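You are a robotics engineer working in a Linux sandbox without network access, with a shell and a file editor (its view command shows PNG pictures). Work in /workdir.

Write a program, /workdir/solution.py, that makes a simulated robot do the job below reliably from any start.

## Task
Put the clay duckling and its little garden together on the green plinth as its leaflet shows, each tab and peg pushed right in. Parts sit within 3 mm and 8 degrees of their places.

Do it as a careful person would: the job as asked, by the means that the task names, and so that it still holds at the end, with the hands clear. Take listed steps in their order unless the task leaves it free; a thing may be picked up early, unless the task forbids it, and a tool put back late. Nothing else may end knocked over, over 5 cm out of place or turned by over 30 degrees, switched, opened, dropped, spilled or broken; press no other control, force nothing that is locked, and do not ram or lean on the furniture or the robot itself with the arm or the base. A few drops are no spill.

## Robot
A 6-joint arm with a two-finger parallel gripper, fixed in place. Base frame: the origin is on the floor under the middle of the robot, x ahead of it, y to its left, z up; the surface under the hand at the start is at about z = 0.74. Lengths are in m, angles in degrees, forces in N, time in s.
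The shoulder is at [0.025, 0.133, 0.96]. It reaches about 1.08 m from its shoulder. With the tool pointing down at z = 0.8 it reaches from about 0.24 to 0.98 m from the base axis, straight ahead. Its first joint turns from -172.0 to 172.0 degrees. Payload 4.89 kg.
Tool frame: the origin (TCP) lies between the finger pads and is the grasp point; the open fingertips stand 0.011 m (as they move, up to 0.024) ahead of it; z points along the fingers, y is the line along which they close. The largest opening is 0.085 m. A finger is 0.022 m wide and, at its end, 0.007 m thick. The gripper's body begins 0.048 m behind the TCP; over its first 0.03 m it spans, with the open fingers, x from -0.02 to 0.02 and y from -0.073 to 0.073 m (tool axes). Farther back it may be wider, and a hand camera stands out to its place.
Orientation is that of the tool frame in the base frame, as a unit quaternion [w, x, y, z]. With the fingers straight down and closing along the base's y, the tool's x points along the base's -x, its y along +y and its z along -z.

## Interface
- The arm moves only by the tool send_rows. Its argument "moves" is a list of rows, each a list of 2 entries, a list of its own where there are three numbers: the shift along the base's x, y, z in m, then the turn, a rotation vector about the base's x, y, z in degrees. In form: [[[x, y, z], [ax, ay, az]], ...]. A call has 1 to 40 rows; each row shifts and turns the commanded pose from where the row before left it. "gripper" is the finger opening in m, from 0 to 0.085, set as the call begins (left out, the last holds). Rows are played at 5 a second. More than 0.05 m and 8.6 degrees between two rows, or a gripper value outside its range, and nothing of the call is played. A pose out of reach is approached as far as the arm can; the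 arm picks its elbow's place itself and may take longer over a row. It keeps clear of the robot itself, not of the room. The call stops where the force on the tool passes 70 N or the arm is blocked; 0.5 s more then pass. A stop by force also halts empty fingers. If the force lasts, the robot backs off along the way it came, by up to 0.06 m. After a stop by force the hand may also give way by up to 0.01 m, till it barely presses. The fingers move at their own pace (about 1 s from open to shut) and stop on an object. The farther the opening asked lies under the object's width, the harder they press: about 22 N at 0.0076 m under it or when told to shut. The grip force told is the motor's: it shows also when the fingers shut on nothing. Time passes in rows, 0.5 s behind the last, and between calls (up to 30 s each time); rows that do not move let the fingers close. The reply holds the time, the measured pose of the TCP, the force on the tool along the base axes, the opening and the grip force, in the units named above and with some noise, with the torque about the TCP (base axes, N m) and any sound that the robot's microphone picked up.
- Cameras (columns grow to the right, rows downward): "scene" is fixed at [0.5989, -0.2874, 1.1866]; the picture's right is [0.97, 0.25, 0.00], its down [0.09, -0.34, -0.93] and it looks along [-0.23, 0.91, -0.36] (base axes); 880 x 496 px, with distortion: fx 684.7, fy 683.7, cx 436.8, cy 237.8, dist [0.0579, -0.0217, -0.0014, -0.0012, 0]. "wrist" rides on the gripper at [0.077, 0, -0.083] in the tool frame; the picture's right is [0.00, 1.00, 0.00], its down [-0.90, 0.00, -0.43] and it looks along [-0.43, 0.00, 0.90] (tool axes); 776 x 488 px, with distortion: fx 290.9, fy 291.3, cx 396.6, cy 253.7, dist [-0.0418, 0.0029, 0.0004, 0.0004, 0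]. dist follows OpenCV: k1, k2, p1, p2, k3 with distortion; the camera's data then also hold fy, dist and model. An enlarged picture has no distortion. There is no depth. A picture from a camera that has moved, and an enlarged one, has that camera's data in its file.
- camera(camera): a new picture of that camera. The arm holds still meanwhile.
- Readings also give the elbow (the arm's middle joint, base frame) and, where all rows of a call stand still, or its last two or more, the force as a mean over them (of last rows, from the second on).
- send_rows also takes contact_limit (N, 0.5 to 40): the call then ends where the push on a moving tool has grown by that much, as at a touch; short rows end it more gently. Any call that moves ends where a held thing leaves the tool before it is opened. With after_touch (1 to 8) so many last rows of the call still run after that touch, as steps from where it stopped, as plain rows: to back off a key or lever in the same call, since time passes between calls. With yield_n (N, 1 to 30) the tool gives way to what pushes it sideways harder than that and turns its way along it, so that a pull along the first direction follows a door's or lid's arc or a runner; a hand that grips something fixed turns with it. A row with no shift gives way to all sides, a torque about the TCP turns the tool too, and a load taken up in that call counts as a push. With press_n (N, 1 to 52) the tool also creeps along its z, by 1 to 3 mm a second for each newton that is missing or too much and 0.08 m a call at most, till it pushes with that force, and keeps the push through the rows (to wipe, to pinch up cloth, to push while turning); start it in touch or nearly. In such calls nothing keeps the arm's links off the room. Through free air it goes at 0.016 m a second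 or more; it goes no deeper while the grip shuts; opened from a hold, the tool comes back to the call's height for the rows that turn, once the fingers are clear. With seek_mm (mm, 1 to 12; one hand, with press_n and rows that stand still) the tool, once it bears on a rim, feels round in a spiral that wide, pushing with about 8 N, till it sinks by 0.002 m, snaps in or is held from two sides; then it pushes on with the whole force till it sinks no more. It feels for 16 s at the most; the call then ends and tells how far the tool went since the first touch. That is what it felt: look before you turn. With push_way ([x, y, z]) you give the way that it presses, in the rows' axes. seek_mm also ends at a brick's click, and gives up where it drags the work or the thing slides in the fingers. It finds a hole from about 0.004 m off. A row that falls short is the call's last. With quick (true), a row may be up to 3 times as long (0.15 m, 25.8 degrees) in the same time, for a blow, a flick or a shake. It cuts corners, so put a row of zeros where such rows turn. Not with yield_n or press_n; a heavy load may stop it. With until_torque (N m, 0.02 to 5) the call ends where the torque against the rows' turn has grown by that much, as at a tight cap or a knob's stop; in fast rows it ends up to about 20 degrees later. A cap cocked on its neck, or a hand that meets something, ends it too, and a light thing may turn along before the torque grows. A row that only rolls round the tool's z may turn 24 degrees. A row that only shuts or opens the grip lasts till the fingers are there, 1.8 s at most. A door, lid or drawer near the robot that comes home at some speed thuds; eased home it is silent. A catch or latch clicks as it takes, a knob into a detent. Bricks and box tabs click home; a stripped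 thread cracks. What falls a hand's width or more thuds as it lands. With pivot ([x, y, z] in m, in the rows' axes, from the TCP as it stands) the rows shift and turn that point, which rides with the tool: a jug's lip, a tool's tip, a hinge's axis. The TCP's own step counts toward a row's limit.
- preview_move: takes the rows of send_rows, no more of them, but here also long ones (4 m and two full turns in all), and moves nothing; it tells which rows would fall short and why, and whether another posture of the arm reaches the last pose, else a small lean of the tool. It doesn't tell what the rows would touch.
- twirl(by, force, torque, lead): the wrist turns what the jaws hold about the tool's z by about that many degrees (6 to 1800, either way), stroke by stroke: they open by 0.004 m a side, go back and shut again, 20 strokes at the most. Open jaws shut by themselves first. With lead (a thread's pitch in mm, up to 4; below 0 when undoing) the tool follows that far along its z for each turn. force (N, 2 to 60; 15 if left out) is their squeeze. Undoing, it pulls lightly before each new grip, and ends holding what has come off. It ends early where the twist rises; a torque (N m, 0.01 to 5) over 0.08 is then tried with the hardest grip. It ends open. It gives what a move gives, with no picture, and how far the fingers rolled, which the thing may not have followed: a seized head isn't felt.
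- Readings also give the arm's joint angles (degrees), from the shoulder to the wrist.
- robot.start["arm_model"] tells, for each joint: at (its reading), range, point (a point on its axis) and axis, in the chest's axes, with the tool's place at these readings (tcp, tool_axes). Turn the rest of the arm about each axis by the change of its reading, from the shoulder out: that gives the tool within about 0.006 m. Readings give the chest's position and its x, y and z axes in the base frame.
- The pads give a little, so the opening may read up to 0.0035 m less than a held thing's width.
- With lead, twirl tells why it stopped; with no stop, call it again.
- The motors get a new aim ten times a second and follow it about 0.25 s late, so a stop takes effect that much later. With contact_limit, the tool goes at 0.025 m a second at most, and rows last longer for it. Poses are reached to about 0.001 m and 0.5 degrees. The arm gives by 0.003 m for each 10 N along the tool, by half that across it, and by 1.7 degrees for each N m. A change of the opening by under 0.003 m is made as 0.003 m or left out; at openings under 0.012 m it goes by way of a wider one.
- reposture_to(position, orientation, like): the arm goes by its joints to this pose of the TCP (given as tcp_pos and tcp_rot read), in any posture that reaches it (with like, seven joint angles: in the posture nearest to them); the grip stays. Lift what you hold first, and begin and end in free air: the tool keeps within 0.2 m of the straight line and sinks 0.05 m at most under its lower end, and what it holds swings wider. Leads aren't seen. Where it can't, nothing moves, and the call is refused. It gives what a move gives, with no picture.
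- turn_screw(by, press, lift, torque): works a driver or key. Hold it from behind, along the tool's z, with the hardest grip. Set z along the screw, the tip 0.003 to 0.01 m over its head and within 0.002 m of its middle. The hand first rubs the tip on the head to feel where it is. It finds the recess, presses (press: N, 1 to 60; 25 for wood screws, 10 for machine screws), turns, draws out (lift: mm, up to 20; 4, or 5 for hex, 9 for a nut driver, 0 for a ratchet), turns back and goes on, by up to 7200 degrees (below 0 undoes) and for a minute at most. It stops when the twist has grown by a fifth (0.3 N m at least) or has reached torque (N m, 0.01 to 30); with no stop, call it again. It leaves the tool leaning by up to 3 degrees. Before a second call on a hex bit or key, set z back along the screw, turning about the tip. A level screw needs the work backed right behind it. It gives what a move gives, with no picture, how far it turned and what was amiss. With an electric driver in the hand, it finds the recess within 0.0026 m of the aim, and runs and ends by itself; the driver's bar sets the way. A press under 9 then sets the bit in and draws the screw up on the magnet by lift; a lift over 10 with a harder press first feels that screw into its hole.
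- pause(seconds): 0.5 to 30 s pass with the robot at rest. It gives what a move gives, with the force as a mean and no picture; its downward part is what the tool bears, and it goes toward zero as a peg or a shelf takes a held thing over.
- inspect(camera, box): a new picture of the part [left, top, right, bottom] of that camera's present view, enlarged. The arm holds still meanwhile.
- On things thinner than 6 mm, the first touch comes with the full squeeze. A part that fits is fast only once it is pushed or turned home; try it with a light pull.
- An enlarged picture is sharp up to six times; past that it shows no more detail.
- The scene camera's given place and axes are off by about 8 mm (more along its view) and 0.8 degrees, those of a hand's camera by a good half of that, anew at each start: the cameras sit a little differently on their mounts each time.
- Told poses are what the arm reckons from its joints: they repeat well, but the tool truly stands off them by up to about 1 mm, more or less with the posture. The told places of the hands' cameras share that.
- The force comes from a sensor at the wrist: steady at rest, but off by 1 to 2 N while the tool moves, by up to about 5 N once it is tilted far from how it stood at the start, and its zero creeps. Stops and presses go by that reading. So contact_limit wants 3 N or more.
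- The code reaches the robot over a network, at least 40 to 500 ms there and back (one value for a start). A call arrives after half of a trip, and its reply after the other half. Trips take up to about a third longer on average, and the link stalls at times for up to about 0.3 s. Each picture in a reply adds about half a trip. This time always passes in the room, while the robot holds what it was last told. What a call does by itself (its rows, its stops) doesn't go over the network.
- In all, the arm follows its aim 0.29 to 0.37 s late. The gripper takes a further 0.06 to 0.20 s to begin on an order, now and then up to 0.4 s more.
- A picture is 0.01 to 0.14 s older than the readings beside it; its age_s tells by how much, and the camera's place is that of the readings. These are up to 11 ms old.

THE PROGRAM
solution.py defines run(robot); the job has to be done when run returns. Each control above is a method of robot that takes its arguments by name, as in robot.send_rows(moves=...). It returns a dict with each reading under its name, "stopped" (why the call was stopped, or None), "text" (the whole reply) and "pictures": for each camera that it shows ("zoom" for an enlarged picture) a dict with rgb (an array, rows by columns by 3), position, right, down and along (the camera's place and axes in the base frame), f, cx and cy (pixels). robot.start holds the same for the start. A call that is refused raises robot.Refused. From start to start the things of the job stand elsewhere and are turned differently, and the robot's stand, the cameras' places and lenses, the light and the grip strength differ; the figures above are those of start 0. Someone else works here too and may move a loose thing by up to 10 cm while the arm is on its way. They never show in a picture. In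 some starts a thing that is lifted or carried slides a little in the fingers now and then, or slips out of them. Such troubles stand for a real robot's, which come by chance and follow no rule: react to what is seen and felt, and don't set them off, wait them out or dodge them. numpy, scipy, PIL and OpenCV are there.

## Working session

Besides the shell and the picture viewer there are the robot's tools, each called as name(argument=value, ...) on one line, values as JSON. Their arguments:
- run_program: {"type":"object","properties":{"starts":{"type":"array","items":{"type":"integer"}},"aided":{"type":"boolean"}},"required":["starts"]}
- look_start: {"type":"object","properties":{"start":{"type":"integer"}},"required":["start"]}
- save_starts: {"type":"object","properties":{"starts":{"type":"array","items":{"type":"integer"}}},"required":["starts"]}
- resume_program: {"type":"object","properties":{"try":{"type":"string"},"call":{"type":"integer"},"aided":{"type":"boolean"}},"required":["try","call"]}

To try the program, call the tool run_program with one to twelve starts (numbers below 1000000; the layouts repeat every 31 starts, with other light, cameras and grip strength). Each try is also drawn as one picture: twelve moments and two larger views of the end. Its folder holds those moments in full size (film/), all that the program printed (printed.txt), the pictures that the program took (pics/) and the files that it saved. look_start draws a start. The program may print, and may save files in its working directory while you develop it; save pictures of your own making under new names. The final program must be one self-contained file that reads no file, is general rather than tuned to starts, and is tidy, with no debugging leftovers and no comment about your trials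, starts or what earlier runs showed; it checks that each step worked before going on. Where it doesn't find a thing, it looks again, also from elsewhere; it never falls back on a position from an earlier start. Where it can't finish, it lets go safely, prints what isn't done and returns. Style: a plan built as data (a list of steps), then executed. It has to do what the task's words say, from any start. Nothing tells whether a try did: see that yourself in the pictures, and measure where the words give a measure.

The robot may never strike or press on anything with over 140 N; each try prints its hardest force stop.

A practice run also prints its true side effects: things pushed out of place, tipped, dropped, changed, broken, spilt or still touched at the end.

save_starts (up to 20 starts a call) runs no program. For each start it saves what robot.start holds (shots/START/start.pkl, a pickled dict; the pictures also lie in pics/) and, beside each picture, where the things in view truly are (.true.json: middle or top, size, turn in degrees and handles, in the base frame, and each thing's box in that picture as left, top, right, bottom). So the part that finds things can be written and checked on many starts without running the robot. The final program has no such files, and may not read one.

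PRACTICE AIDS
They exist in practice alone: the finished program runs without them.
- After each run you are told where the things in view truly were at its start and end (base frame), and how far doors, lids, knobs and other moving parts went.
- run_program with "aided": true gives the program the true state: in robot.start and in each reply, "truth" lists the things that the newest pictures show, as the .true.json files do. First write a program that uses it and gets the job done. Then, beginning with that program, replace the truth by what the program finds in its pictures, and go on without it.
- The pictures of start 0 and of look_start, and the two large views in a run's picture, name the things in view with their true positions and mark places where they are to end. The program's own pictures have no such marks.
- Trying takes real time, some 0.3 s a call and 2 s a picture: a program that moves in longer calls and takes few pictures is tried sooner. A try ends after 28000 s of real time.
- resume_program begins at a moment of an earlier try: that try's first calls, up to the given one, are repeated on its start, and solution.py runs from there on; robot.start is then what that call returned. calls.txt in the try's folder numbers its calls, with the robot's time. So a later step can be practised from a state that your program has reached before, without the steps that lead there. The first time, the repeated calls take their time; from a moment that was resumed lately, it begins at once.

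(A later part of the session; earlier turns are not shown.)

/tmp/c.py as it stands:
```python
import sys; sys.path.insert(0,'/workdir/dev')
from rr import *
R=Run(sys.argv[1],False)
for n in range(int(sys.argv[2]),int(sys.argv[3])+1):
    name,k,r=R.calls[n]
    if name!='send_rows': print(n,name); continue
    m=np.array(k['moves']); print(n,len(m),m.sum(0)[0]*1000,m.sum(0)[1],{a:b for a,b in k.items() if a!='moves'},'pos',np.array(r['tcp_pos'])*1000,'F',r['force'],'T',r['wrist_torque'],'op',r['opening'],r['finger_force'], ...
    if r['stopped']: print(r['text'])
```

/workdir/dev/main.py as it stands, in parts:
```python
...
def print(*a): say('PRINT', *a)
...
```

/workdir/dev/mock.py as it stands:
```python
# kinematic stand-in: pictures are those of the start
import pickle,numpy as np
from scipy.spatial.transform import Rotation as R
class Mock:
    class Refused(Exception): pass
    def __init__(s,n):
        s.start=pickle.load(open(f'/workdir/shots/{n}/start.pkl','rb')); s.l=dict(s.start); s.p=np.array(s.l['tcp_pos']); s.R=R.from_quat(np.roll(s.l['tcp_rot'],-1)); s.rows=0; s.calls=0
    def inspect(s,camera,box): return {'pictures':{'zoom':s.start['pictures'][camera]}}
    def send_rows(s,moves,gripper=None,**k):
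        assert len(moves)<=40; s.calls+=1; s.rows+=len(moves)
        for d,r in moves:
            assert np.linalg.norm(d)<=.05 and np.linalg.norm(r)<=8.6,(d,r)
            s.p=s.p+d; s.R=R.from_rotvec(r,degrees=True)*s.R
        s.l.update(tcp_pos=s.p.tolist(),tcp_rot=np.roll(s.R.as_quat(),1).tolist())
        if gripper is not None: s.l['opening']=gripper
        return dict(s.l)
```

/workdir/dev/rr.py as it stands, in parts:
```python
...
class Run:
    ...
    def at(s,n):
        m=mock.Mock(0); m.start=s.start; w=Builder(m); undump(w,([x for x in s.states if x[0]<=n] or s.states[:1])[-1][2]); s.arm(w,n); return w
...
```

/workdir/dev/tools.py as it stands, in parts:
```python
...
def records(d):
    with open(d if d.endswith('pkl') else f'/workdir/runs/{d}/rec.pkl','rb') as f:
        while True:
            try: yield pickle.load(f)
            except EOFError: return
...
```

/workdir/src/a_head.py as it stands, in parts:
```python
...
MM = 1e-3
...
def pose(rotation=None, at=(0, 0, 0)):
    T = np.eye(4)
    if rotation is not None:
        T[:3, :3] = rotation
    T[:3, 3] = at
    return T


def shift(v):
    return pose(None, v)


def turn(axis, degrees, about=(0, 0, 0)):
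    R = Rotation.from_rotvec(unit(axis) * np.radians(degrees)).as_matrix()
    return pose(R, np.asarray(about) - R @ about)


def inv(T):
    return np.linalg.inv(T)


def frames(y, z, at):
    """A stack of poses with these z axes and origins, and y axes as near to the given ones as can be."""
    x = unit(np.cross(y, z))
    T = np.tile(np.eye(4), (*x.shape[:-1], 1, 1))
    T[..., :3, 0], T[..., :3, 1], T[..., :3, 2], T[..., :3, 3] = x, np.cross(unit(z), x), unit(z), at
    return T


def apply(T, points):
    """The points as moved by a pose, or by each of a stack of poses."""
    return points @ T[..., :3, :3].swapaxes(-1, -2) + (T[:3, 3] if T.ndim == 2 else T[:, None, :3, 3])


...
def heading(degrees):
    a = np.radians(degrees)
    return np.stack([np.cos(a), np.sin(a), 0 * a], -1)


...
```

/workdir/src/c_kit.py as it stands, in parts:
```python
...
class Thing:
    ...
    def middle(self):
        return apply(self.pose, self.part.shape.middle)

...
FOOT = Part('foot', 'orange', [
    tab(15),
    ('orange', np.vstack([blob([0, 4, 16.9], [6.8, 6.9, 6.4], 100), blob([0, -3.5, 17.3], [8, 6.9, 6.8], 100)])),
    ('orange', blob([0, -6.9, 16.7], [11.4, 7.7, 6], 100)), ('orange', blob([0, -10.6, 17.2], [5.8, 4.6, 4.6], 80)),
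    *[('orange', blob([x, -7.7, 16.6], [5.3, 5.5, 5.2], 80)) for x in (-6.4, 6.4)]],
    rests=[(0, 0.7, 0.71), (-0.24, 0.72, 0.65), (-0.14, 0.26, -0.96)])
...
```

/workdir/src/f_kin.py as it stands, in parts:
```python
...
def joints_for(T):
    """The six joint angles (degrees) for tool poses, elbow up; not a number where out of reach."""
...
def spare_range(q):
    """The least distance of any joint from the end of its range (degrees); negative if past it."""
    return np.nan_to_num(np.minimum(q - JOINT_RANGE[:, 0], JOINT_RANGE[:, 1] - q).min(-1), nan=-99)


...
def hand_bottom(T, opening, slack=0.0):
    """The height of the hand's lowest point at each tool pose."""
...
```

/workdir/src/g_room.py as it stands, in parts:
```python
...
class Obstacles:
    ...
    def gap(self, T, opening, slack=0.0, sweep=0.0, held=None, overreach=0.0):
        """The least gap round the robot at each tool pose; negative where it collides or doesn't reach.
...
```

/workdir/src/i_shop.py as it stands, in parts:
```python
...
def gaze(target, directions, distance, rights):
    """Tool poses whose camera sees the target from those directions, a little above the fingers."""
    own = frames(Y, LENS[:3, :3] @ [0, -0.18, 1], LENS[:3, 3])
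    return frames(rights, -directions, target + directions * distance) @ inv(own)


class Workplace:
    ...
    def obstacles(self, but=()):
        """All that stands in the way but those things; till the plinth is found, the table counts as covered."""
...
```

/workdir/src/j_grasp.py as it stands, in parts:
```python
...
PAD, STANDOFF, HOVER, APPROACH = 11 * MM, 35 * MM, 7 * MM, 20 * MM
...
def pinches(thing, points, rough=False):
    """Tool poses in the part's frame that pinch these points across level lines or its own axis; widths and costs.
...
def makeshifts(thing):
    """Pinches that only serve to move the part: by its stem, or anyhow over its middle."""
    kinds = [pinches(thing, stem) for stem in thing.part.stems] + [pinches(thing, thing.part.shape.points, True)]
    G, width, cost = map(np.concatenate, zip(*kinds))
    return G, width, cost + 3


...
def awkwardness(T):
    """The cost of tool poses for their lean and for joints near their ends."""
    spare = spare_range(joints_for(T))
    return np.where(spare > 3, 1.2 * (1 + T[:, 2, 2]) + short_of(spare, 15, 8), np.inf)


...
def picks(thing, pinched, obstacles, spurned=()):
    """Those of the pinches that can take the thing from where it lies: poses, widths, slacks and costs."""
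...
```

run_program(starts=[32,33,34,37,39,40,41,42,43,44,45,46], aided=true)

```text
start 32: the program ran to its end; ended at 1964 s after 851 calls; force stops 0; side effects: none; picture: runs/019_start32/film.png
truly, at the start (base frame, m): green plinth middle [0.453, -0.554, 0.802], turned -136.0 degrees; duckling foot middle [0.543, -0.453, 0.748], turned -61.0 degrees; duckling foot middle [0.301, -0.431, 0.748], turned -35.0 degrees; clay toadstool middle [0.78, -0.313, 0.762], turned -23.0 degrees; clay tulip middle [0.415, -0.382, 0.747], turned -38.0 degrees; egg ornament middle [0.849, -0.433, 0.76], turned 83.0 degrees; duckling body middle [0.605, -0.576, 0.763], turned 134.0 degrees; duckling wing middle [0.659, -0.209, 0.746], turned -144.0 degrees; duckling wing middle [0.479, -0.27, 0.746], turned -100.0 degrees; duckling tail middle [0.348, -0.451, 0.746], turned 142.0 degrees; bow collar middle [0.484, -0.704, 0.745], turned -36.0 degrees; duckling head middle [0.415, -0.755, 0.758], turned 147.0 degrees; duckling beak middle [0.849, -0.511, 0.745], turned 89.0 degrees; duckling hat middle [0.317, -0.612, 0.751], turned 149.0 degrees; hat bobble middle [0.67, -0.599, 0.752], turned 23.0 degrees
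truly, at the end (base frame, m): green plinth middle [0.453, -0.554, 0.802], turned -136.0 degrees; duckling foot middle [0.42, -0.546, 0.762], turned -121.0 degrees; duckling foot middle [0.446, -0.521, 0.762], turned -155.0 degrees; clay toadstool middle [0.472, -0.493, 0.773], turned -121.0 degrees; clay tulip middle [0.441, -0.624, 0.778], turned 91.0 degrees; egg ornament middle [0.392, -0.572, 0.77], turned -95.0 degrees; duckling body middle [0.46, -0.561, 0.785], turned -136.0 degrees; duckling wing middle [0.483, -0.539, 0.801], turned 134.0 degrees; duckling wing middle [0.436, -0.583, 0.801], turned 133.0 degrees; duckling tail middle [0.479, -0.581, 0.802], turned 44.0 degrees; bow collar middle [0.459, -0.559, 0.813], turned -136.0 degrees; duckling head middle [0.461, -0.561, 0.836], turned -136.0 degrees; duckling beak middle [0.443, -0.543, 0.836], turned -136.0 degrees; duckling hat middle [0.46, -0.561, 0.865], turned -136.0 degrees; hat bobble middle [0.46, -0.561, 0.881], turned 48.0 degrees; carousel bunny middle [0.202, -0.729, 0.786], turned -135.0 degrees

start 33: the program ran to its end; ended at 1575 s after 755 calls; force stops 0; side effects: none; picture: runs/019_start33/film.png
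truly, at the start (base frame, m): green plinth middle [0.519, 0.617, 0.802], turned -43.0 degrees; duckling foot middle [0.127, 0.668, 0.748], turned -178.0 degrees; duckling foot middle [0.405, 0.966, 0.748], turned -73.0 degrees; clay toadstool middle [0.303, 0.897, 0.762], turned -176.0 degrees; clay tulip middle [0.2, 0.527, 0.747], turned 138.0 degrees; egg ornament middle [0.37, 0.568, 0.76], turned 13.0 degrees; duckling body middle [0.644, 0.423, 0.763], turned -30.0 degrees; duckling wing middle [0.28, 0.838, 0.747], turned 141.0 degrees; duckling wing middle [0.224, 0.802, 0.746], turned 125.0 degrees; duckling tail middle [0.628, 0.527, 0.746], turned -139.0 degrees; bow collar middle [0.468, 0.467, 0.745], turned 90.0 degrees; duckling head middle [0.706, 0.553, 0.758], turned -114.0 degrees; duckling beak middle [0.297, 0.672, 0.745], turned -9.0 degrees; duckling hat middle [0.503, 0.391, 0.751], turned 57.0 degrees; hat bobble middle [0.472, 0.852, 0.752], turned 14.0 degrees
truly, at the end (base frame, m): green plinth middle [0.519, 0.617, 0.802], turned -43.0 degrees; duckling foot middle [0.513, 0.584, 0.762], turned -28.0 degrees; duckling foot middle [0.487, 0.608, 0.762], turned -63.0 degrees; clay toadstool middle [0.458, 0.634, 0.773], turned 77.0 degrees; clay tulip middle [0.59, 0.608, 0.778], turned -144.0 degrees; egg ornament middle [0.539, 0.557, 0.77], turned -119.0 degrees; duckling body middle [0.526, 0.624, 0.785], turned -44.0 degrees; duckling wing middle [0.55, 0.601, 0.801], turned 46.0 degrees; duckling wing middle [0.503, 0.646, 0.801], turned -133.0 degrees; duckling tail middle [0.545, 0.644, 0.802], turned 136.0 degrees; bow collar middle [0.524, 0.623, 0.813], turned -43.0 degrees; duckling head middle [0.526, 0.625, 0.836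], turned -43.0 degrees; duckling beak middle [0.509, 0.607, 0.836], turned -44.0 degrees; duckling hat middle [0.526, 0.624, 0.865], turned -42.0 degrees; hat bobble middle [0.527, 0.624, 0.881], turned 106.0 degrees; slotted drying block middle [0.334, 0.744, 0.75], turned -45.0 degrees

start 34: the program ran to its end; ended at 1668 s after 867 calls; force stops 0; side effects: none; picture: runs/019_start34/film.png
truly, at the start (base frame, m): green plinth middle [0.45, 0.634, 0.802], turned -45.0 degrees; duckling foot middle [0.116, 0.72, 0.748], turned -148.0 degrees; duckling foot middle [0.207, 0.865, 0.748], turned 81.0 degrees; clay toadstool middle [0.168, 0.596, 0.762], turned 68.0 degrees; clay tulip middle [0.413, 0.738, 0.747], turned -98.0 degrees; egg ornament middle [0.547, 0.567, 0.76], turned 53.0 degrees; duckling body middle [0.572, 0.488, 0.763], turned 44.0 degrees; duckling wing middle [0.366, 0.48, 0.747], turned -114.0 degrees; duckling wing middle [0.231, 0.517, 0.746], turned -152.0 degrees; duckling tail middle [0.286, 0.598, 0.746], turned 89.0 degrees; bow collar middle [0.283, 0.435, 0.745], turned -73.0 degrees; duckling head middle [0.492, 0.461, 0.758], turned -168.0 degrees; duckling beak middle [0.361, 0.698, 0.745], turned 142.0 degrees; duckling hat middle [0.504, 0.729, 0.751], turned -10.0 degrees; hat bobble middle [0.315, 0.965, 0.752], turned -26.0 degrees; slotted drying block middle [0.263, 0.744, 0.75], turned -45.0 degrees
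truly, at the end (base frame, m): green plinth middle [0.45, 0.634, 0.802], turned -45.0 degrees; duckling foot middle [0.418, 0.627, 0.762], turned -61.0 degrees; duckling foot middle [0.443, 0.602, 0.762], turned -28.0 degrees; clay toadstool middle [0.389, 0.653, 0.773], turned -115.0 degrees; clay tulip middle [0.521, 0.623, 0.778], turned -129.0 degrees; egg ornament middle [0.469, 0.573, 0.77], turned 51.0 degrees; duckling body middle [0.458, 0.641, 0.785], turned -47.0 degrees; duckling wing middle [0.48, 0.618, 0.801], turned 43.0 degrees; duckling wing middle [0.436, 0.665, 0.801], turned -137.0 degrees; duckling tail middle [0.478, 0.66, 0.802], turned 133.0 degrees; bow collar middle [0.456, 0.64, 0.813], turned -45.0 degrees; duckling head middle [0.458, 0.642, 0.836], turned -45.0 degrees; duckling beak middle [0.44, 0.624, 0.836], turned 136.0 degrees; duckling hat middle [0.457, 0.641, 0.865], turned 135.0 degrees; hat bobble middle [0.457, 0.641, 0.881], turned 43.0 degrees; carousel bunny middle [0.623, 0.308, 0.786], turned -45.0 degrees

start 37: the program ran to its end; ended at 1727 s after 879 calls; force stops 0; side effects: none; picture: runs/019_start37/film.png
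truly, at the start (base frame, m): green plinth middle [0.471, 0.585, 0.802], turned -68.0 degrees; duckling foot middle [0.175, 0.773, 0.751], turned 3.0 degrees; duckling foot middle [0.283, 0.548, 0.748], turned -100.0 degrees; clay toadstool middle [0.315, 0.503, 0.762], turned -138.0 degrees; clay tulip middle [0.241, 0.482, 0.747], turned -113.0 degrees; egg ornament middle [0.357, 0.53, 0.76], turned 82.0 degrees; duckling body middle [0.392, 0.478, 0.763], turned 145.0 degrees; duckling wing middle [0.143, 0.498, 0.746], turned -96.0 degrees; duckling wing middle [0.347, 0.941, 0.746], turned 32.0 degrees; duckling tail middle [0.095, 0.612, 0.746], turned 18.0 degrees; bow collar middle [0.52, 0.365, 0.745], turned 63.0 degrees; duckling head middle [0.607, 0.457, 0.758], turned -142.0 degrees; duckling beak middle [0.531, 0.462, 0.745], turned -28.0 degrees; duckling hat middle [0.31, 0.434, 0.751], turned 135.0 degrees; hat bobble middle [0.239, 0.823, 0.752], turned -24.0 degrees; carousel bunny middle [0.623, 0.237, 0.786], turned -45.0 degrees
truly, at the end (base frame, m): green plinth middle [0.471, 0.586, 0.802], turned -68.0 degrees; duckling foot middle [0.438, 0.591, 0.762], turned -83.0 degrees; duckling foot middle [0.451, 0.558, 0.762], turned -52.0 degrees; clay toadstool middle [0.422, 0.626, 0.773], turned 165.0 degrees; clay tulip middle [0.532, 0.548, 0.778], turned -139.0 degrees; egg ornament middle [0.465, 0.522, 0.77], turned -172.0 degrees; duckling body middle [0.48, 0.589, 0.785], turned -68.0 degrees; duckling wing middle [0.493, 0.559, 0.801], turned 22.0 degrees; duckling wing middle [0.468, 0.619, 0.801], turned -159.0 degrees; duckling tail middle [0.506, 0.599, 0.802], turned 112.0 degrees; bow collar middle [0.478, 0.588, 0.813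], turned -68.0 degrees; duckling head middle [0.48, 0.589, 0.836], turned -68.0 degrees; duckling beak middle [0.457, 0.58, 0.836], turned -68.0 degrees; duckling hat middle [0.48, 0.59, 0.865], turned -67.0 degrees; hat bobble middle [0.48, 0.589, 0.881], turned -63.0 degrees; carousel bunny middle [0.623, 0.237, 0.786], turned -45.0 degrees

start 39: the program ran to its end; ended at 2261 s after 1022 calls; force stops 1, the hardest at 70 N; side effects: none; picture: runs/019_start39/film.png
truly, at the start (base frame, m): green plinth middle [0.676, 0.458, 0.802], turned 46.0 degrees; duckling foot middle [0.512, 0.553, 0.748], turned 158.0 degrees; duckling foot middle [0.538, 0.919, 0.748], turned 118.0 degrees; clay toadstool middle [0.3, 0.764, 0.762], turned -162.0 degrees; clay tulip middle [0.601, 0.683, 0.747], turned 18.0 degrees; egg ornament middle [0.709, 0.588, 0.76], turned 38.0 degrees; duckling body middle [0.417, 0.366, 0.763], turned 123.0 degrees; duckling wing middle [0.425, 0.758, 0.746], turned 42.0 degrees; duckling wing middle [0.523, 0.395, 0.747], turned 139.0 degrees; duckling tail middle [0.336, 0.579, 0.747], turned -148.0 degrees; bow collar middle [0.823, 0.496, 0.745], turned 59.0 degrees; duckling head middle [0.625, 0.608, 0.758], turned 57.0 degrees; duckling beak middle [0.277, 0.684, 0.745], turned -28.0 degrees; duckling hat middle [0.765, 0.556, 0.751], turned 158.0 degrees; hat bobble middle [0.655, 0.692, 0.752], turned 132.0 degrees
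truly, at the end (base frame, m): green plinth middle [0.676, 0.458, 0.802], turned 46.0 degrees; duckling foot middle [0.684, 0.426, 0.762], turned 30.0 degrees; duckling foot middle [0.709, 0.451, 0.762], turned 60.0 degrees; clay toadstool middle [0.658, 0.397, 0.773], turned 137.0 degrees; clay tulip middle [0.687, 0.529, 0.778], turned -64.0 degrees; egg ornament middle [0.737, 0.477, 0.77], turned 1.0 degrees; duckling body middle [0.669, 0.465, 0.785], turned 46.0 degrees; duckling wing middle [0.647, 0.442, 0.801], turned -43.0 degrees; duckling wing middle [0.691, 0.488, 0.801], turned 136.0 degrees; bow collar middle [0.671, 0.464, 0.813], turned 46.0 degrees; duckling head middle [0.669, 0.465, 0.836], turned 46.0 degrees; duckling beak middle [0.687, 0.448, 0.836], turned 46.0 degrees; duckling hat middle [0.669, 0.465, 0.865], turned -135.0 degrees; hat bobble middle [0.669, 0.465, 0.881], turned -28.0 degrees; carousel bunny middle [0.764, 0.237, 0.786], turned -45.0 degrees; carousel turtle middle [0.805, 0.273, 0.786], turned -45.0 degrees

start 40: the program ran to its end; ended at 1794 s after 840 calls; force stops 0; side effects: none; picture: runs/019_start40/film.png
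truly, at the start (base frame, m): green plinth middle [0.454, 0.565, 0.802], turned -44.0 degrees; duckling foot middle [0.26, 0.763, 0.748], turned -51.0 degrees; duckling foot middle [0.514, 0.672, 0.748], turned -117.0 degrees; clay toadstool middle [0.222, 0.804, 0.762], turned 83.0 degrees; clay tulip middle [0.469, 0.727, 0.747], turned -101.0 degrees; egg ornament middle [0.436, 0.67, 0.751], turned -116.0 degrees; duckling body middle [0.527, 0.359, 0.763], turned 167.0 degrees; duckling wing middle [0.5, 0.709, 0.746], turned -41.0 degrees; duckling wing middle [0.386, 0.48, 0.747], turned -174.0 degrees; duckling tail middle [0.309, 0.364, 0.746], turned -80.0 degrees; bow collar middle [0.589, 0.536, 0.745], turned 134.0 degrees; duckling head middle [0.621, 0.442, 0.758], turned -128.0 degrees; duckling beak middle [0.235, 0.696, 0.745], turned -146.0 degrees; duckling hat middle [0.559, 0.62, 0.751], turned 117.0 degrees; hat bobble middle [0.385, 0.865, 0.752], turned -150.0 degrees; carousel bunny middle [0.623, 0.237, 0.786], turned -45.0 degrees
truly, at the end (base frame, m): green plinth middle [0.454, 0.565, 0.802], turned -44.0 degrees; duckling foot middle [0.447, 0.532, 0.762], turned -28.0 degrees; duckling foot middle [0.421, 0.556, 0.762], turned -60.0 degrees; clay toadstool middle [0.393, 0.582, 0.773], turned -24.0 degrees; clay tulip middle [0.525, 0.554, 0.778], turned -94.0 degrees; egg ornament middle [0.473, 0.504, 0.77], turned 127.0 degrees; duckling body middle [0.461, 0.572, 0.785], turned -44.0 degrees; duckling wing middle [0.438, 0.594, 0.801], turned 46.0 degrees; duckling wing middle [0.484, 0.549, 0.801], turned 46.0 degrees; duckling tail middle [0.48, 0.592, 0.802], turned 136.0 degrees; bow collar middle [0.459, 0.57,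 0.813], turned -44.0 degrees; duckling head middle [0.461, 0.572, 0.836], turned -44.0 degrees; duckling beak middle [0.444, 0.554, 0.836], turned -44.0 degrees; duckling hat middle [0.461, 0.572, 0.865], turned 136.0 degrees; hat bobble middle [0.461, 0.572, 0.881], turned 166.0 degrees; slotted drying block middle [0.206, 0.631, 0.75], turned -37.0 degrees

start 41: the program ran to its end; ended at 930 s after 235 calls; force stops 0; side effects: none; picture: runs/019_start41/film.png
truly, at the start (base frame, m): green plinth middle [0.529, 0.531, 0.802], turned -46.0 degrees; duckling foot middle [0.394, 0.524, 0.748], turned 106.0 degrees; clay toadstool middle [0.254, 0.681, 0.762], turned -112.0 degrees; clay tulip middle [0.657, 0.484, 0.747], turned 155.0 degrees; egg ornament middle [0.702, 0.617, 0.76], turned -22.0 degrees; duckling body middle [0.745, 0.528, 0.763], turned -37.0 degrees; duckling wing middle [0.654, 0.579, 0.746], turned 3.0 degrees; duckling wing middle [0.602, 0.619, 0.746], turned 93.0 degrees; duckling tail middle [0.61, 0.702, 0.746], turned 86.0 degrees; bow collar middle [0.647, 0.332, 0.745], turned -6.0 degrees; duckling head middle [0.572, 0.29, 0.758], turned -177.0 degrees; duckling beak middle [0.336, 0.575, 0.745], turned -110.0 degrees; duckling hat middle [0.471, 0.396, 0.751], turned 107.0 degrees; hat bobble middle [0.58, 0.772, 0.752], turned 126.0 degrees; carousel bunny middle [0.764, 0.237, 0.786], turned -45.0 degrees; carousel whale middle [0.822, 0.179, 0.786], turned -45.0 degrees
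truly, at the end (base frame, m): green plinth middle [0.529, 0.531, 0.802], turned -46.0 degrees; duckling foot middle [0.496, 0.524, 0.762], turned -62.0 degrees; duckling foot middle [0.629, 0.925, 0.751], turned -171.0 degrees; clay toadstool middle [0.254, 0.681, 0.762], turned -112.0 degrees; clay tulip middle [0.657, 0.484, 0.747], turned 155.0 degrees; egg ornament middle [0.702, 0.617, 0.76], turned -22.0 degrees; duckling body middle [0.745, 0.528, 0.763], turned -37.0 degrees; duckling wing middle [0.654, 0.579, 0.746], turned 3.0 degrees; duckling wing middle [0.602, 0.619, 0.746], turned 93.0 degrees; duckling tail middle [0.61, 0.702, 0.746], turned 86.0 degrees; bow collar middle [0.647, 0.332, 0.745], turned -6.0 degrees; duckling head middle [0.572, 0.29, 0.758], turned -177.0 degrees; duckling beak middle [0.336, 0.575, 0.745], turned -110.0 degrees; duckling hat middle [0.471, 0.396, 0.751], turned 107.0 degrees; hat bobble middle [0.58, 0.772, 0.752], turned 126.0 degrees; slotted drying block middle [0.404, 0.673, 0.75], turned -45.0 degrees

start 42: the program ran to its end; ended at 1842 s after 896 calls; force stops 0; side effects: none; picture: runs/019_start42/film.png
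truly, at the start (base frame, m): green plinth middle [0.475, 0.546, 0.802], turned 46.0 degrees; duckling foot middle [0.29, 0.575, 0.748], turned 107.0 degrees; duckling foot middle [0.418, 0.92, 0.748], turned 135.0 degrees; clay toadstool middle [0.231, 0.823, 0.762], turned 161.0 degrees; clay tulip middle [0.481, 0.694, 0.747], turned 129.0 degrees; egg ornament middle [0.359, 0.491, 0.76], turned -11.0 degrees; duckling body middle [0.662, 0.413, 0.763], turned 28.0 degrees; duckling wing middle [0.196, 0.625, 0.747], turned -159.0 degrees; duckling wing middle [0.561, 0.716, 0.746], turned -43.0 degrees; duckling tail middle [0.166, 0.747, 0.747], turned 146.0 degrees; bow collar middle [0.675, 0.531, 0.745], turned -65.0 degrees; duckling head middle [0.628, 0.583, 0.758], turned 135.0 degrees; duckling beak middle [0.578, 0.637, 0.745], turned -15.0 degrees; duckling hat middle [0.458, 0.344, 0.751], turned -17.0 degrees; hat bobble middle [0.297, 0.893, 0.752], turned 116.0 degrees; slotted drying block middle [0.298, 0.709, 0.75], turned -45.0 degrees
truly, at the end (base frame, m): green plinth middle [0.475, 0.546, 0.802], turned 46.0 degrees; duckling foot middle [0.483, 0.513, 0.762], turned 29.0 degrees; duckling foot middle [0.508, 0.539, 0.762], turned 62.0 degrees; clay toadstool middle [0.458, 0.485, 0.773], turned 12.0 degrees; clay tulip middle [0.486, 0.617, 0.778], turned -149.0 degrees; egg ornament middle [0.535, 0.566, 0.77], turned -105.0 degrees; duckling body middle [0.468, 0.553, 0.785], turned 47.0 degrees; duckling wing middle [0.446, 0.53, 0.801], turned -44.0 degrees; duckling wing middle [0.49, 0.577, 0.801], turned 138.0 degrees; duckling tail middle [0.448, 0.572, 0.802], turned -133.0 degrees; bow collar middle [0.47, 0.551,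 0.813], turned 46.0 degrees; duckling head middle [0.468, 0.553, 0.836], turned 46.0 degrees; duckling beak middle [0.486, 0.536, 0.836], turned 47.0 degrees; duckling hat middle [0.468, 0.553, 0.865], turned -134.0 degrees; hat bobble middle [0.468, 0.553, 0.881], turned -111.0 degrees; carousel bunny middle [0.658, 0.273, 0.786], turned -45.0 degrees

start 43: the program ran to its end; ended at 1539 s after 786 calls; force stops 0; side effects: none; picture: runs/019_start43/film.png
truly, at the start (base frame, m): green plinth middle [0.472, 0.559, 0.802], turned 117.0 degrees; duckling foot middle [0.29, 0.908, 0.748], turned 156.0 degrees; duckling foot middle [0.283, 0.5, 0.748], turned 108.0 degrees; clay toadstool middle [0.559, 0.758, 0.762], turned 88.0 degrees; clay tulip middle [0.143, 0.732, 0.747], turned -109.0 degrees; egg ornament middle [0.513, 0.706, 0.76], turned 39.0 degrees; duckling body middle [0.728, 0.461, 0.763], turned -120.0 degrees; duckling wing middle [0.331, 0.867, 0.747], turned 63.0 degrees; duckling wing middle [0.565, 0.654, 0.746], turned -61.0 degrees; duckling tail middle [0.238, 0.842, 0.746], turned 9.0 degrees; bow collar middle [0.602, 0.398, 0.745], turned 119.0 degrees; duckling head middle [0.63, 0.695, 0.758], turned -34.0 degrees; duckling beak middle [0.651, 0.601, 0.745], turned -84.0 degrees; duckling hat middle [0.457, 0.369, 0.751], turned 58.0 degrees; hat bobble middle [0.397, 0.933, 0.752], turned -110.0 degrees
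truly, at the end (base frame, m): green plinth middle [0.472, 0.559, 0.802], turned 117.0 degrees; duckling foot middle [0.489, 0.588, 0.762], turned 132.0 degrees; duckling foot middle [0.506, 0.556, 0.762], turned 99.0 degrees; clay toadstool middle [0.524, 0.523, 0.773], turned 93.0 degrees; clay tulip middle [0.408, 0.592, 0.778], turned 7.0 degrees; egg ornament middle [0.473, 0.623, 0.77], turned -19.0 degrees; duckling body middle [0.463, 0.555, 0.785], turned 117.0 degrees; duckling wing middle [0.478, 0.527, 0.801], turned -153.0 degrees; duckling wing middle [0.449, 0.585, 0.801], turned -156.0 degrees; duckling tail middle [0.439, 0.542, 0.802], turned -63.0 degrees; bow collar middle [0.465, 0.556, 0.813], turned 117.0 degrees; duckling head middle [0.463, 0.555, 0.836], turned 117.0 degrees; duckling beak middle [0.485, 0.567, 0.836], turned 118.0 degrees; duckling hat middle [0.463, 0.555, 0.865], turned -63.0 degrees; hat bobble middle [0.463, 0.555, 0.881], turned 131.0 degrees; carousel bunny middle [0.693, 0.308, 0.786], turned -45.0 degrees

start 44: the program ran to its end; ended at 1729 s after 865 calls; force stops 0; side effects: none; picture: runs/019_start44/film.png
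truly, at the start (base frame, m): green plinth middle [0.455, -0.376, 0.802], turned 86.0 degrees; duckling foot middle [0.725, -0.335, 0.749], turned -149.0 degrees; duckling foot middle [0.513, -0.191, 0.748], turned 66.0 degrees; clay toadstool middle [0.907, -0.388, 0.762], turned 135.0 degrees; clay tulip middle [0.697, -0.478, 0.747], turned -149.0 degrees; egg ornament middle [0.589, -0.432, 0.76], turned 45.0 degrees; duckling body middle [0.509, -0.529, 0.763], turned 14.0 degrees; duckling wing middle [0.659, -0.127, 0.747], turned -96.0 degrees; duckling wing middle [0.798, -0.236, 0.746], turned -14.0 degrees; duckling tail middle [0.568, -0.195, 0.746], turned 64.0 degrees; bow collar middle [0.473, -0.672, 0.745], turned 5.0 degrees; duckling head middle [0.624, -0.487, 0.758], turned 105.0 degrees; duckling beak middle [0.758, -0.155, 0.745], turned 61.0 degrees; duckling hat middle [0.353, -0.571, 0.751], turned 57.0 degrees; hat bobble middle [0.601, -0.607, 0.752], turned -38.0 degrees; carousel turtle middle [0.273, -0.663, 0.786], turned -135.0 degrees
truly, at the end (base frame, m): green plinth middle [0.397, -0.331, 0.802], turned 86.0 degrees; duckling foot middle [0.427, -0.315, 0.762], turned 102.0 degrees; duckling foot middle [0.424, -0.351, 0.762], turned 70.0 degrees; clay toadstool middle [0.423, -0.389, 0.773], turned 40.0 degrees; clay tulip middle [0.359, -0.27, 0.778], turned -85.0 degrees; egg ornament middle [0.431, -0.277, 0.77], turned 180.0 degrees; duckling body middle [0.387, -0.33, 0.785], turned 86.0 degrees; duckling wing middle [0.39, -0.298, 0.801], turned 176.0 degrees; duckling wing middle [0.385, -0.362, 0.801], turned -5.0 degrees; duckling tail middle [0.36, -0.328, 0.802], turned -94.0 degrees; bow collar middle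 [0.389, -0.331, 0.813], turned 86.0 degrees; duckling head middle [0.387, -0.33, 0.836], turned 86.0 degrees; duckling beak middle [0.412, -0.332, 0.836], turned 85.0 degrees; duckling hat middle [0.387, -0.33, 0.865], turned 86.0 degrees; hat bobble middle [0.387, -0.331, 0.881], turned -32.0 degrees; slotted drying block middle [0.673, -0.263, 0.75], turned -135.0 degrees

start 45: the program ran to its end; ended at 1511 s after 746 calls; force stops 0; side effects: none; picture: runs/019_start45/film.png
truly, at the start (base frame, m): green plinth middle [0.545, 0.446, 0.802], turned -49.0 degrees; duckling foot middle [0.352, 0.488, 0.748], turned -3.0 degrees; duckling foot middle [0.463, 0.375, 0.748], turned -118.0 degrees; clay toadstool middle [0.195, 0.724, 0.762], turned -94.0 degrees; clay tulip middle [0.503, 0.608, 0.747], turned -155.0 degrees; egg ornament middle [0.367, 0.445, 0.76], turned 54.0 degrees; duckling body middle [0.349, 0.262, 0.763], turned 38.0 degrees; duckling wing middle [0.233, 0.361, 0.746], turned -60.0 degrees; duckling wing middle [0.258, 0.809, 0.746], turned -57.0 degrees; duckling tail middle [0.424, 0.798, 0.746], turned -68.0 degrees; bow collar middle [0.353, 0.365, 0.745], turned -27.0 degrees; duckling head middle [0.618, 0.3, 0.758], turned 168.0 degrees; duckling beak middle [0.46, 0.533, 0.745], turned -165.0 degrees; duckling hat middle [0.748, 0.409, 0.751], turned -120.0 degrees; hat bobble middle [0.142, 0.688, 0.752], turned -153.0 degrees; carousel bunny middle [0.623, 0.167, 0.786], turned -45.0 degrees
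truly, at the end (base frame, m): green plinth middle [0.545, 0.446, 0.802], turned -49.0 degrees; duckling foot middle [0.535, 0.414, 0.762], turned -33.0 degrees; duckling foot middle [0.512, 0.44, 0.762], turned -65.0 degrees; clay toadstool middle [0.486, 0.468, 0.773], turned 169.0 degrees; clay tulip middle [0.615, 0.43, 0.778], turned 166.0 degrees; egg ornament middle [0.559, 0.384, 0.77], turned -171.0 degrees; duckling body middle [0.553, 0.452, 0.785], turned -49.0 degrees; duckling wing middle [0.574, 0.428, 0.801], turned 41.0 degrees; duckling wing middle [0.531, 0.477, 0.801], turned -139.0 degrees; duckling tail middle [0.573, 0.47, 0.802], turned 131.0 degrees; bow collar middle [0.551, 0.451, 0.813], turned -49.0 degrees; duckling head middle [0.553, 0.452, 0.836], turned -49.0 degrees; duckling beak middle [0.534, 0.436, 0.836], turned -49.0 degrees; duckling hat middle [0.552, 0.452, 0.865], turned -49.0 degrees; hat bobble middle [0.552, 0.452, 0.881], turned -113.0 degrees; carousel bunny middle [0.623, 0.167, 0.786], turned -45.0 degrees

start 46: the program ran to its end; ended at 1410 s after 694 calls; force stops 0; side effects: none; picture: runs/019_start46/film.png
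truly, at the start (base frame, m): green plinth middle [0.585, 0.604, 0.802], turned -42.0 degrees; duckling foot middle [0.243, 0.686, 0.748], turned -9.0 degrees; duckling foot middle [0.446, 0.529, 0.748], turned -63.0 degrees; clay toadstool middle [0.453, 0.942, 0.762], turned 10.0 degrees; clay tulip middle [0.338, 0.506, 0.747], turned -178.0 degrees; egg ornament middle [0.471, 0.883, 0.76], turned 87.0 degrees; duckling body middle [0.694, 0.402, 0.763], turned 1.0 degrees; duckling wing middle [0.493, 0.495, 0.747], turned -72.0 degrees; duckling wing middle [0.518, 0.527, 0.746], turned -32.0 degrees; duckling tail middle [0.682, 0.673, 0.747], turned -65.0 degrees; bow collar middle [0.785, 0.448, 0.745], turned 67.0 degrees; duckling head middle [0.484, 0.404, 0.758], turned -129.0 degrees; duckling beak middle [0.71, 0.522, 0.745], turned -159.0 degrees; duckling hat middle [0.564, 0.475, 0.751], turned 132.0 degrees; hat bobble middle [0.755, 0.571, 0.752], turned 117.0 degrees; slotted drying block middle [0.394, 0.719, 0.75], turned -44.0 degrees
truly, at the end (base frame, m): green plinth middle [0.585, 0.604, 0.802], turned -42.0 degrees; duckling foot middle [0.579, 0.571, 0.762], turned -27.0 degrees; duckling foot middle [0.553, 0.595, 0.762], turned -58.0 degrees; clay toadstool middle [0.523, 0.62, 0.773], turned -151.0 degrees; clay tulip middle [0.657, 0.596, 0.778], turned 155.0 degrees; egg ornament middle [0.607, 0.544, 0.77], turned 120.0 degrees; duckling body middle [0.592, 0.611, 0.785], turned -43.0 degrees; duckling wing middle [0.569, 0.633, 0.801], turned -134.0 degrees; duckling wing middle [0.616, 0.589, 0.801], turned 47.0 degrees; duckling tail middle [0.611, 0.632, 0.802], turned 137.0 degrees; bow collar middle [0.591, 0.609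, 0.813], turned -43.0 degrees; duckling head middle [0.592, 0.612, 0.836], turned -43.0 degrees; duckling beak middle [0.575, 0.594, 0.836], turned -43.0 degrees; duckling hat middle [0.592, 0.611, 0.865], turned -43.0 degrees; hat bobble middle [0.591, 0.611, 0.881], turned -115.0 degrees; slotted drying block middle [0.394, 0.719, 0.75], turned -44.0 degrees
```

```bash
cd /workdir; for s in 32 33 34 37 39 40 41 42 43 44 45 46; do echo -n "== $s "; grep -E "PRINT|Traceback" runs/019_start$s/log.txt | cut -c1-110 | sed 's/^PRINT //; s/the arm was stopped (stopped in row//; s/the fingers //' | uniq -c | sed 's/^ *//' | tr '\n' ';'; echo; done; grep -E "find|grasp_for|stroke|PRINT|attempt" runs/019_start41/log.txt | cut -c1-170 | head -24
```

```text
== 32 1 tulip:  5: the held thing left the tool);1 right wing:  11: the held thing left the tool);2 right wing: missed the wing;1 right wing:  5: the held thing left the tool);1 left wing: missed the wing;1 The duckling and its garden are built.;
== 33 2 right wing: missed the wing;1 The duckling and its garden are built.;
== 34 1 body: the body is not where it was;1 body: no body is to be seen;1 beak: missed the beak;1 The duckling and its garden are built.;
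== 37 2 left foot: missed the foot;1 left wing:  3: the held thing left the tool);2 left wing: missed the wing;1 left wing: the wing has turned in the fingers;1 The duckling and its garden are built.;
== 39 1 right foot:  16: the held thing left the tool);3 right foot: missed the foot;1 right foot: the foot has turned in the fingers;1 right foot: no foot is to be seen;1 right foot: missed the foot;1 right foot:  10: the held thing left the tool);1 right wing:  7: the held thing left the tool);1 The duckling and its garden are built.;
== 40 1 egg: missed the egg;1 left wing: missed the wing;1 left wing:  24: the held thing left the tool);1 The duckling and its garden are built.;
== 41 1 right foot:  3: the held thing left the tool);29 right foot: the foot cannot be gripped;1 Not done: right foot, toadstool, tulip, egg, body, tail, right wing, left wing, collar, head, beak, hat,;
== 42 1 right wing: missed the wing;1 right wing: the wing is not where it was;1 right wing: missed the wing;1 beak: the beak does not go in;1 The duckling and its garden are built.;
== 43 2 left wing: missed the wing;1 The duckling and its garden are built.;
== 44 1 left foot: the plinth is not where it was;1 right foot:  3: the held thing left the tool);1 toadstool: the toadstool does not sit right;1 bobble: the bobble cannot be set in as it is held;1 The duckling and its garden are built.;
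== 45 1 collar: the collar is not where it was;1 The duckling and its garden are built.;
== 46 1 right foot:  4: the held thing left the tool);1 The duckling and its garden are built.;
#0 t0 == attempt left foot
#30 t100 find (2.6s) foot s0.69 t49.5 y106.0 [e[ 0.6 -0.2  0.8] t47 y106.0]
#30 t100 grasp_for (13.5s) foot cost 9.7 w22.3 lean 8>16 goal z0.744 t45 y[ 0.92  0.38 -0.  ]
#45 t157 == attempt left foot
#49 t164 find (2.0s) foot s0.75 t44.9 y43.5 [e[ 0.5 -0.6  0.2] t44 y43.0]
#49 t164 grasp_for (1.1s) foot cost 3.9 w23.3 lean 45>0 goal z0.751 t0 y[-1.  0. -0.]
#89 t228 == attempt right foot
#93 t238 find (1.7s) foot s0.65 t49.5 y110.6 [e[ 0.5 -1.   0.4] t47 y110.0]
#93 t238 grasp_for (11.9s) foot cost 16.7 w22.9 lean 45>45 goal z0.742 t49 y[-0.97 -0.26  0.  ]
PRINT right foot: the arm was stopped (stopped in row 3: the held thing left the tool)
#104 t275 == attempt right foot
#121 t328 find (5.7s) foot s0.65 t162.6 y-170.7 [e[ 1.3  0.6 -0.9] t161 y-171.0]
#121 t328 grasp_for (11.3s) None
#121 t328 stroke_for (0.1s) None
#121 t328 grasp_for (0.3s) None
#121 t328 stroke_for (0.4s) None
PRINT right foot: the foot cannot be gripped
#121 t328 == attempt right foot
#125 t351 find (1.7s) foot s0.68 t162.3 y-170.8 [e[ 1.1  0.2 -0.2] t161 y-171.0]
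#125 t351 grasp_for (11.2s) None
#125 t351 stroke_for (0.1s) None
#125 t351 grasp_for (0.3s) None
#125 t351 stroke_for (0.4s) None
PRINT right foot: the foot cannot be gripped
```

View /workdir/runs/019_start41/film.png

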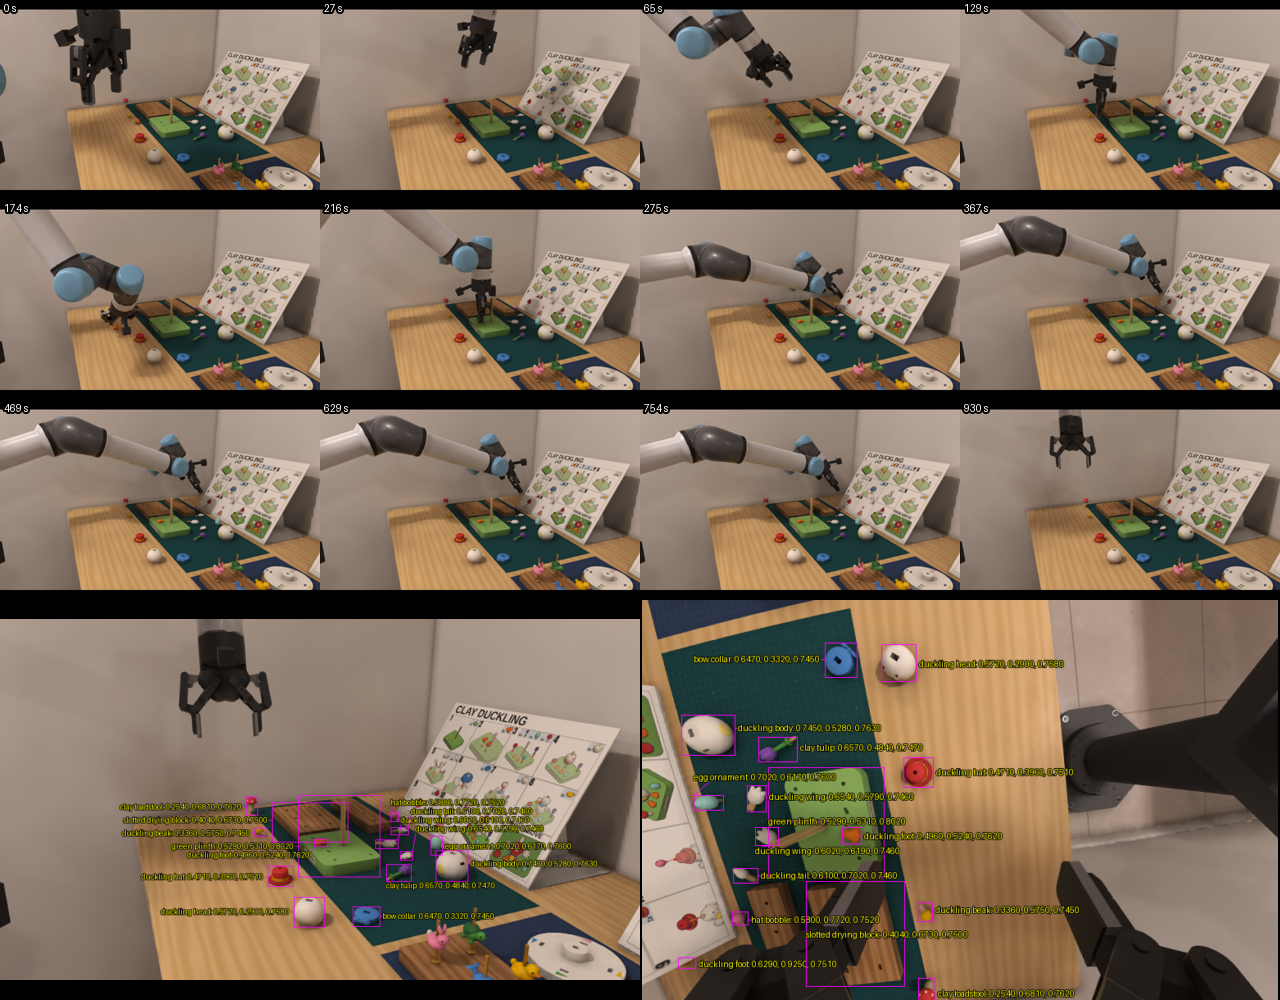

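```bash
cd /workdir && cat > /tmp/d.py <<'E'
import sys; sys.path.insert(0,'/workdir/dev')
from rr import *
R=Run('019_start41',False)
for n in (93,125):
    w=R.at(n); t=max([t for t in w.loose if t.part is FOOT],key=lambda t:t.middle[1]); print(t.middle,np.hypot(*t.middle[:2]),apply(inv(w.mat.pose),t.middle),apply(inv(w.leaflet.pose),t.middle))
    ob=w.obstacles([t])
    for name,p in (('pinch',pinches(t,t.part.grip)),('make',makeshifts(t))):
        G,wd,c=p; T=t.pose@G; hb=hand_bottom(T,wd)>ob.level; sp=spare_range(joints_for(T)); aw=np.maximum(awkwardness(T),awkwardness(T@shift(-STANDOFF*Z)))
        ok=hb&np.isfinite(aw); print(name,len(G),hb.sum(),(hb&(sp>-5)).sum(),(hb&(sp>3)).sum(),ok.sum(),(ob.gap(T[ok],wd[ok],4.5*MM,STANDOFF)>0).sum() if ok.any() else 0,len(picks(t,p,ob)[0]))
    for lean in (30,38,45,52,60,67,75):
        az=np.arange(0,360,5.); z=heading(az)*np.sin(np.radians(lean))-np.cos(np.radians(lean))*Z
        T=frames(np.cross(z,Z),z,t.middle-0.015*z); T=np.concatenate([T,T@turn(Z,180)]); q=joints_for(T); k=spare_range(q).argmax(); print(lean,spare_range(q)[k].round(1),q[k],(spare_range(q)>3).sum())
print(R.start['arm_model'])
E
python3 /tmp/d.py | cut -c1-900; python3 /tmp/c.py 019_start41 99 104 | cut -c1-230 | grep -E "^[0-9]"; grep -n -B3 -A3 "70 N" runs/019_start39/calls.txt | head; python3 - <<'E'
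import sys; sys.path.insert(0,'/workdir/dev')
from tools import *
n=0
for r in records('019_start39'):
    if r[0] in('state','start'): continue
    n+=1
    if 'stops so far: 1' in r[2].get('text',''): print(n,r[0],{k:v for k,v in r[1].items() if k!='moves'},r[2]['stopped'],r[2]['force'],r[2]['opening']); break
E
```

```text
[0.58 0.89 0.75] 1.064751923094933 [-0.19  0.22  0.01] [-0.26  0.05  0.02]
pinch 29980 8244 907 562 562 1 0
make 69780 21841 1626 1055 1055 89 25
30 2.3 [ 51.13  84.93  16.27 130.9   85.58  -7.7 ] 0
38 16.3 [ 50.82  80.57  30.33 148.53  84.37  -7.26] 18
45 20.1 [ 49.51  79.91  36.4  160.25  79.12 -11.08] 22
52 19.1 [ 49.13  80.9   39.47 171.28  77.55  -9.93] 26
60 16.4 [ 48.73  83.57  39.94 182.48  75.96  -8.3 ] 22
67 12.9 [ 49.91  87.08  37.88 191.64  80.72  -3.98] 18
75 7.5 [ 49.76  92.54  32.08 199.39  80.11  -2.68] 8
[0.63 0.93 0.75] 1.1193892372733127 [-0.18  0.28  0.01] [-0.24  0.09  0.06]
pinch 56456 6675 0 0 0 0 0
make 87008 45896 8 0 0 0 0
30 -99.0 [  56.98     nan     nan     nan  114.79 -126.89] 0
38 -99.0 [  58.4      nan     nan     nan  121.63 -127.98] 0
45 -99.0 [  59.56     nan     nan     nan  127.56 -129.73] 0
52 -99.0 [  60.6      nan     nan     nan  133.35 -132.47] 0
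60 -99.0 [  61.62     nan     nan     nan  139.64 -137.21] 0
67 -99.0 [  62.35     nan     nan     nan  144.62 -143.29] 0
75 -99.0 [  62.96     nan     nan     nan  149.35 -153.11] 0
{'at': [-6.63, 2.13, 0.0, 108.52, 110.66, 90.06, -6.64], 'range': [[-170.0, 170.0], [-95.0, 112.0], [0.0, 0.0], [2.0, 164.0], [-66.0, 273.0], [-170.0, 170.0], [-175.0, 175.0]], 'point': [[0.06, 0.0, 0.0], [0.0759, 0.1371, 0.0], [0.0759, 0.1371, 0.0], [0.0765, 0.0051, 0.4247], [0.4409, -0.0372, 0.2865], [0.4555, 0.0889, 0.2865], [0.5549, 0.0773, 0.1865]], 'axis': [[0.0, 0.0, 1.0], [0.1154, 0.9933, 0.0], [0.0, 0.0, 0.0], [0.1154, 0.9933, 0.0], [-0.1154, -0.9933, 0.0], [-0.9933, 0.1154, -0.0001], [0.0, -0.0011, -1.0]], 'slides': [False, False, False, False, False, False, False], 'tcp': [0.5549, 0.0771, 0.0444], 'tool_axes': [[-1.0, -0.0002, 0.0], [-0.0002, 1.0, -0.0011], [0.0, -0.0011, -1.0]]}
99 3 [-0.08 -0.05 -0.79] [0. 0. 0.] {} pos [573.4 886.5 766.4] F [-2.3, 0.2, -0.9] T [0.09, -0.29, -0.05] op 0.0272 0.0 None None
100 3 [-0.08 -0.05 -0.78] [0. 0. 0.] {} pos [572.4 886.1 765.3] F [-2.0, 0.0, -0.9] T [0.12, -0.25, -0.01] op 0.0272 0.0 None None
101 3 [-0.03 -0.06 -0.83] [0. 0. 0.] {} pos [572.4 886.1 765. ] F [-1.6, -0.1, 0.8] T [0.18, -0.26, -0.01] op 0.0272 0.0 None None
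102 3 [0.   0.   1.79] [0. 0. 0.] {} pos [572.5 886.1 766.1] F [-1.9, 0.2, -1.0] T [0.11, -0.26, -0.03] op 0.0272 0.0 None None
103 1 [0 0 0] [0 0 0] {'gripper': 0.011929448245996534} pos [572.3 886.3 767.7] F [-2.0, -0.3, 2.0] T [0.13, -0.29, -0.05] op 0.018 19.4 None None
104 7 [ 0.  0. 30.] [0. 0. 0.] {} pos [572.4 885.9 778.5] F [-2.2, -0.1, -1.4] T [0.11, -0.3, -0.05] op 0.0112 0.1 stopped in row 3: the held thing left the tool; the commanded pose is now the measured one None
178 send_rows {'gripper': 0.011455652122762953} stopped in row 1: the force on the tool passed its limit at 70 N (the readings are from after the stop); the commanded pose is now the measured one [1.4, 0.6, 1.2] 0.0179
```

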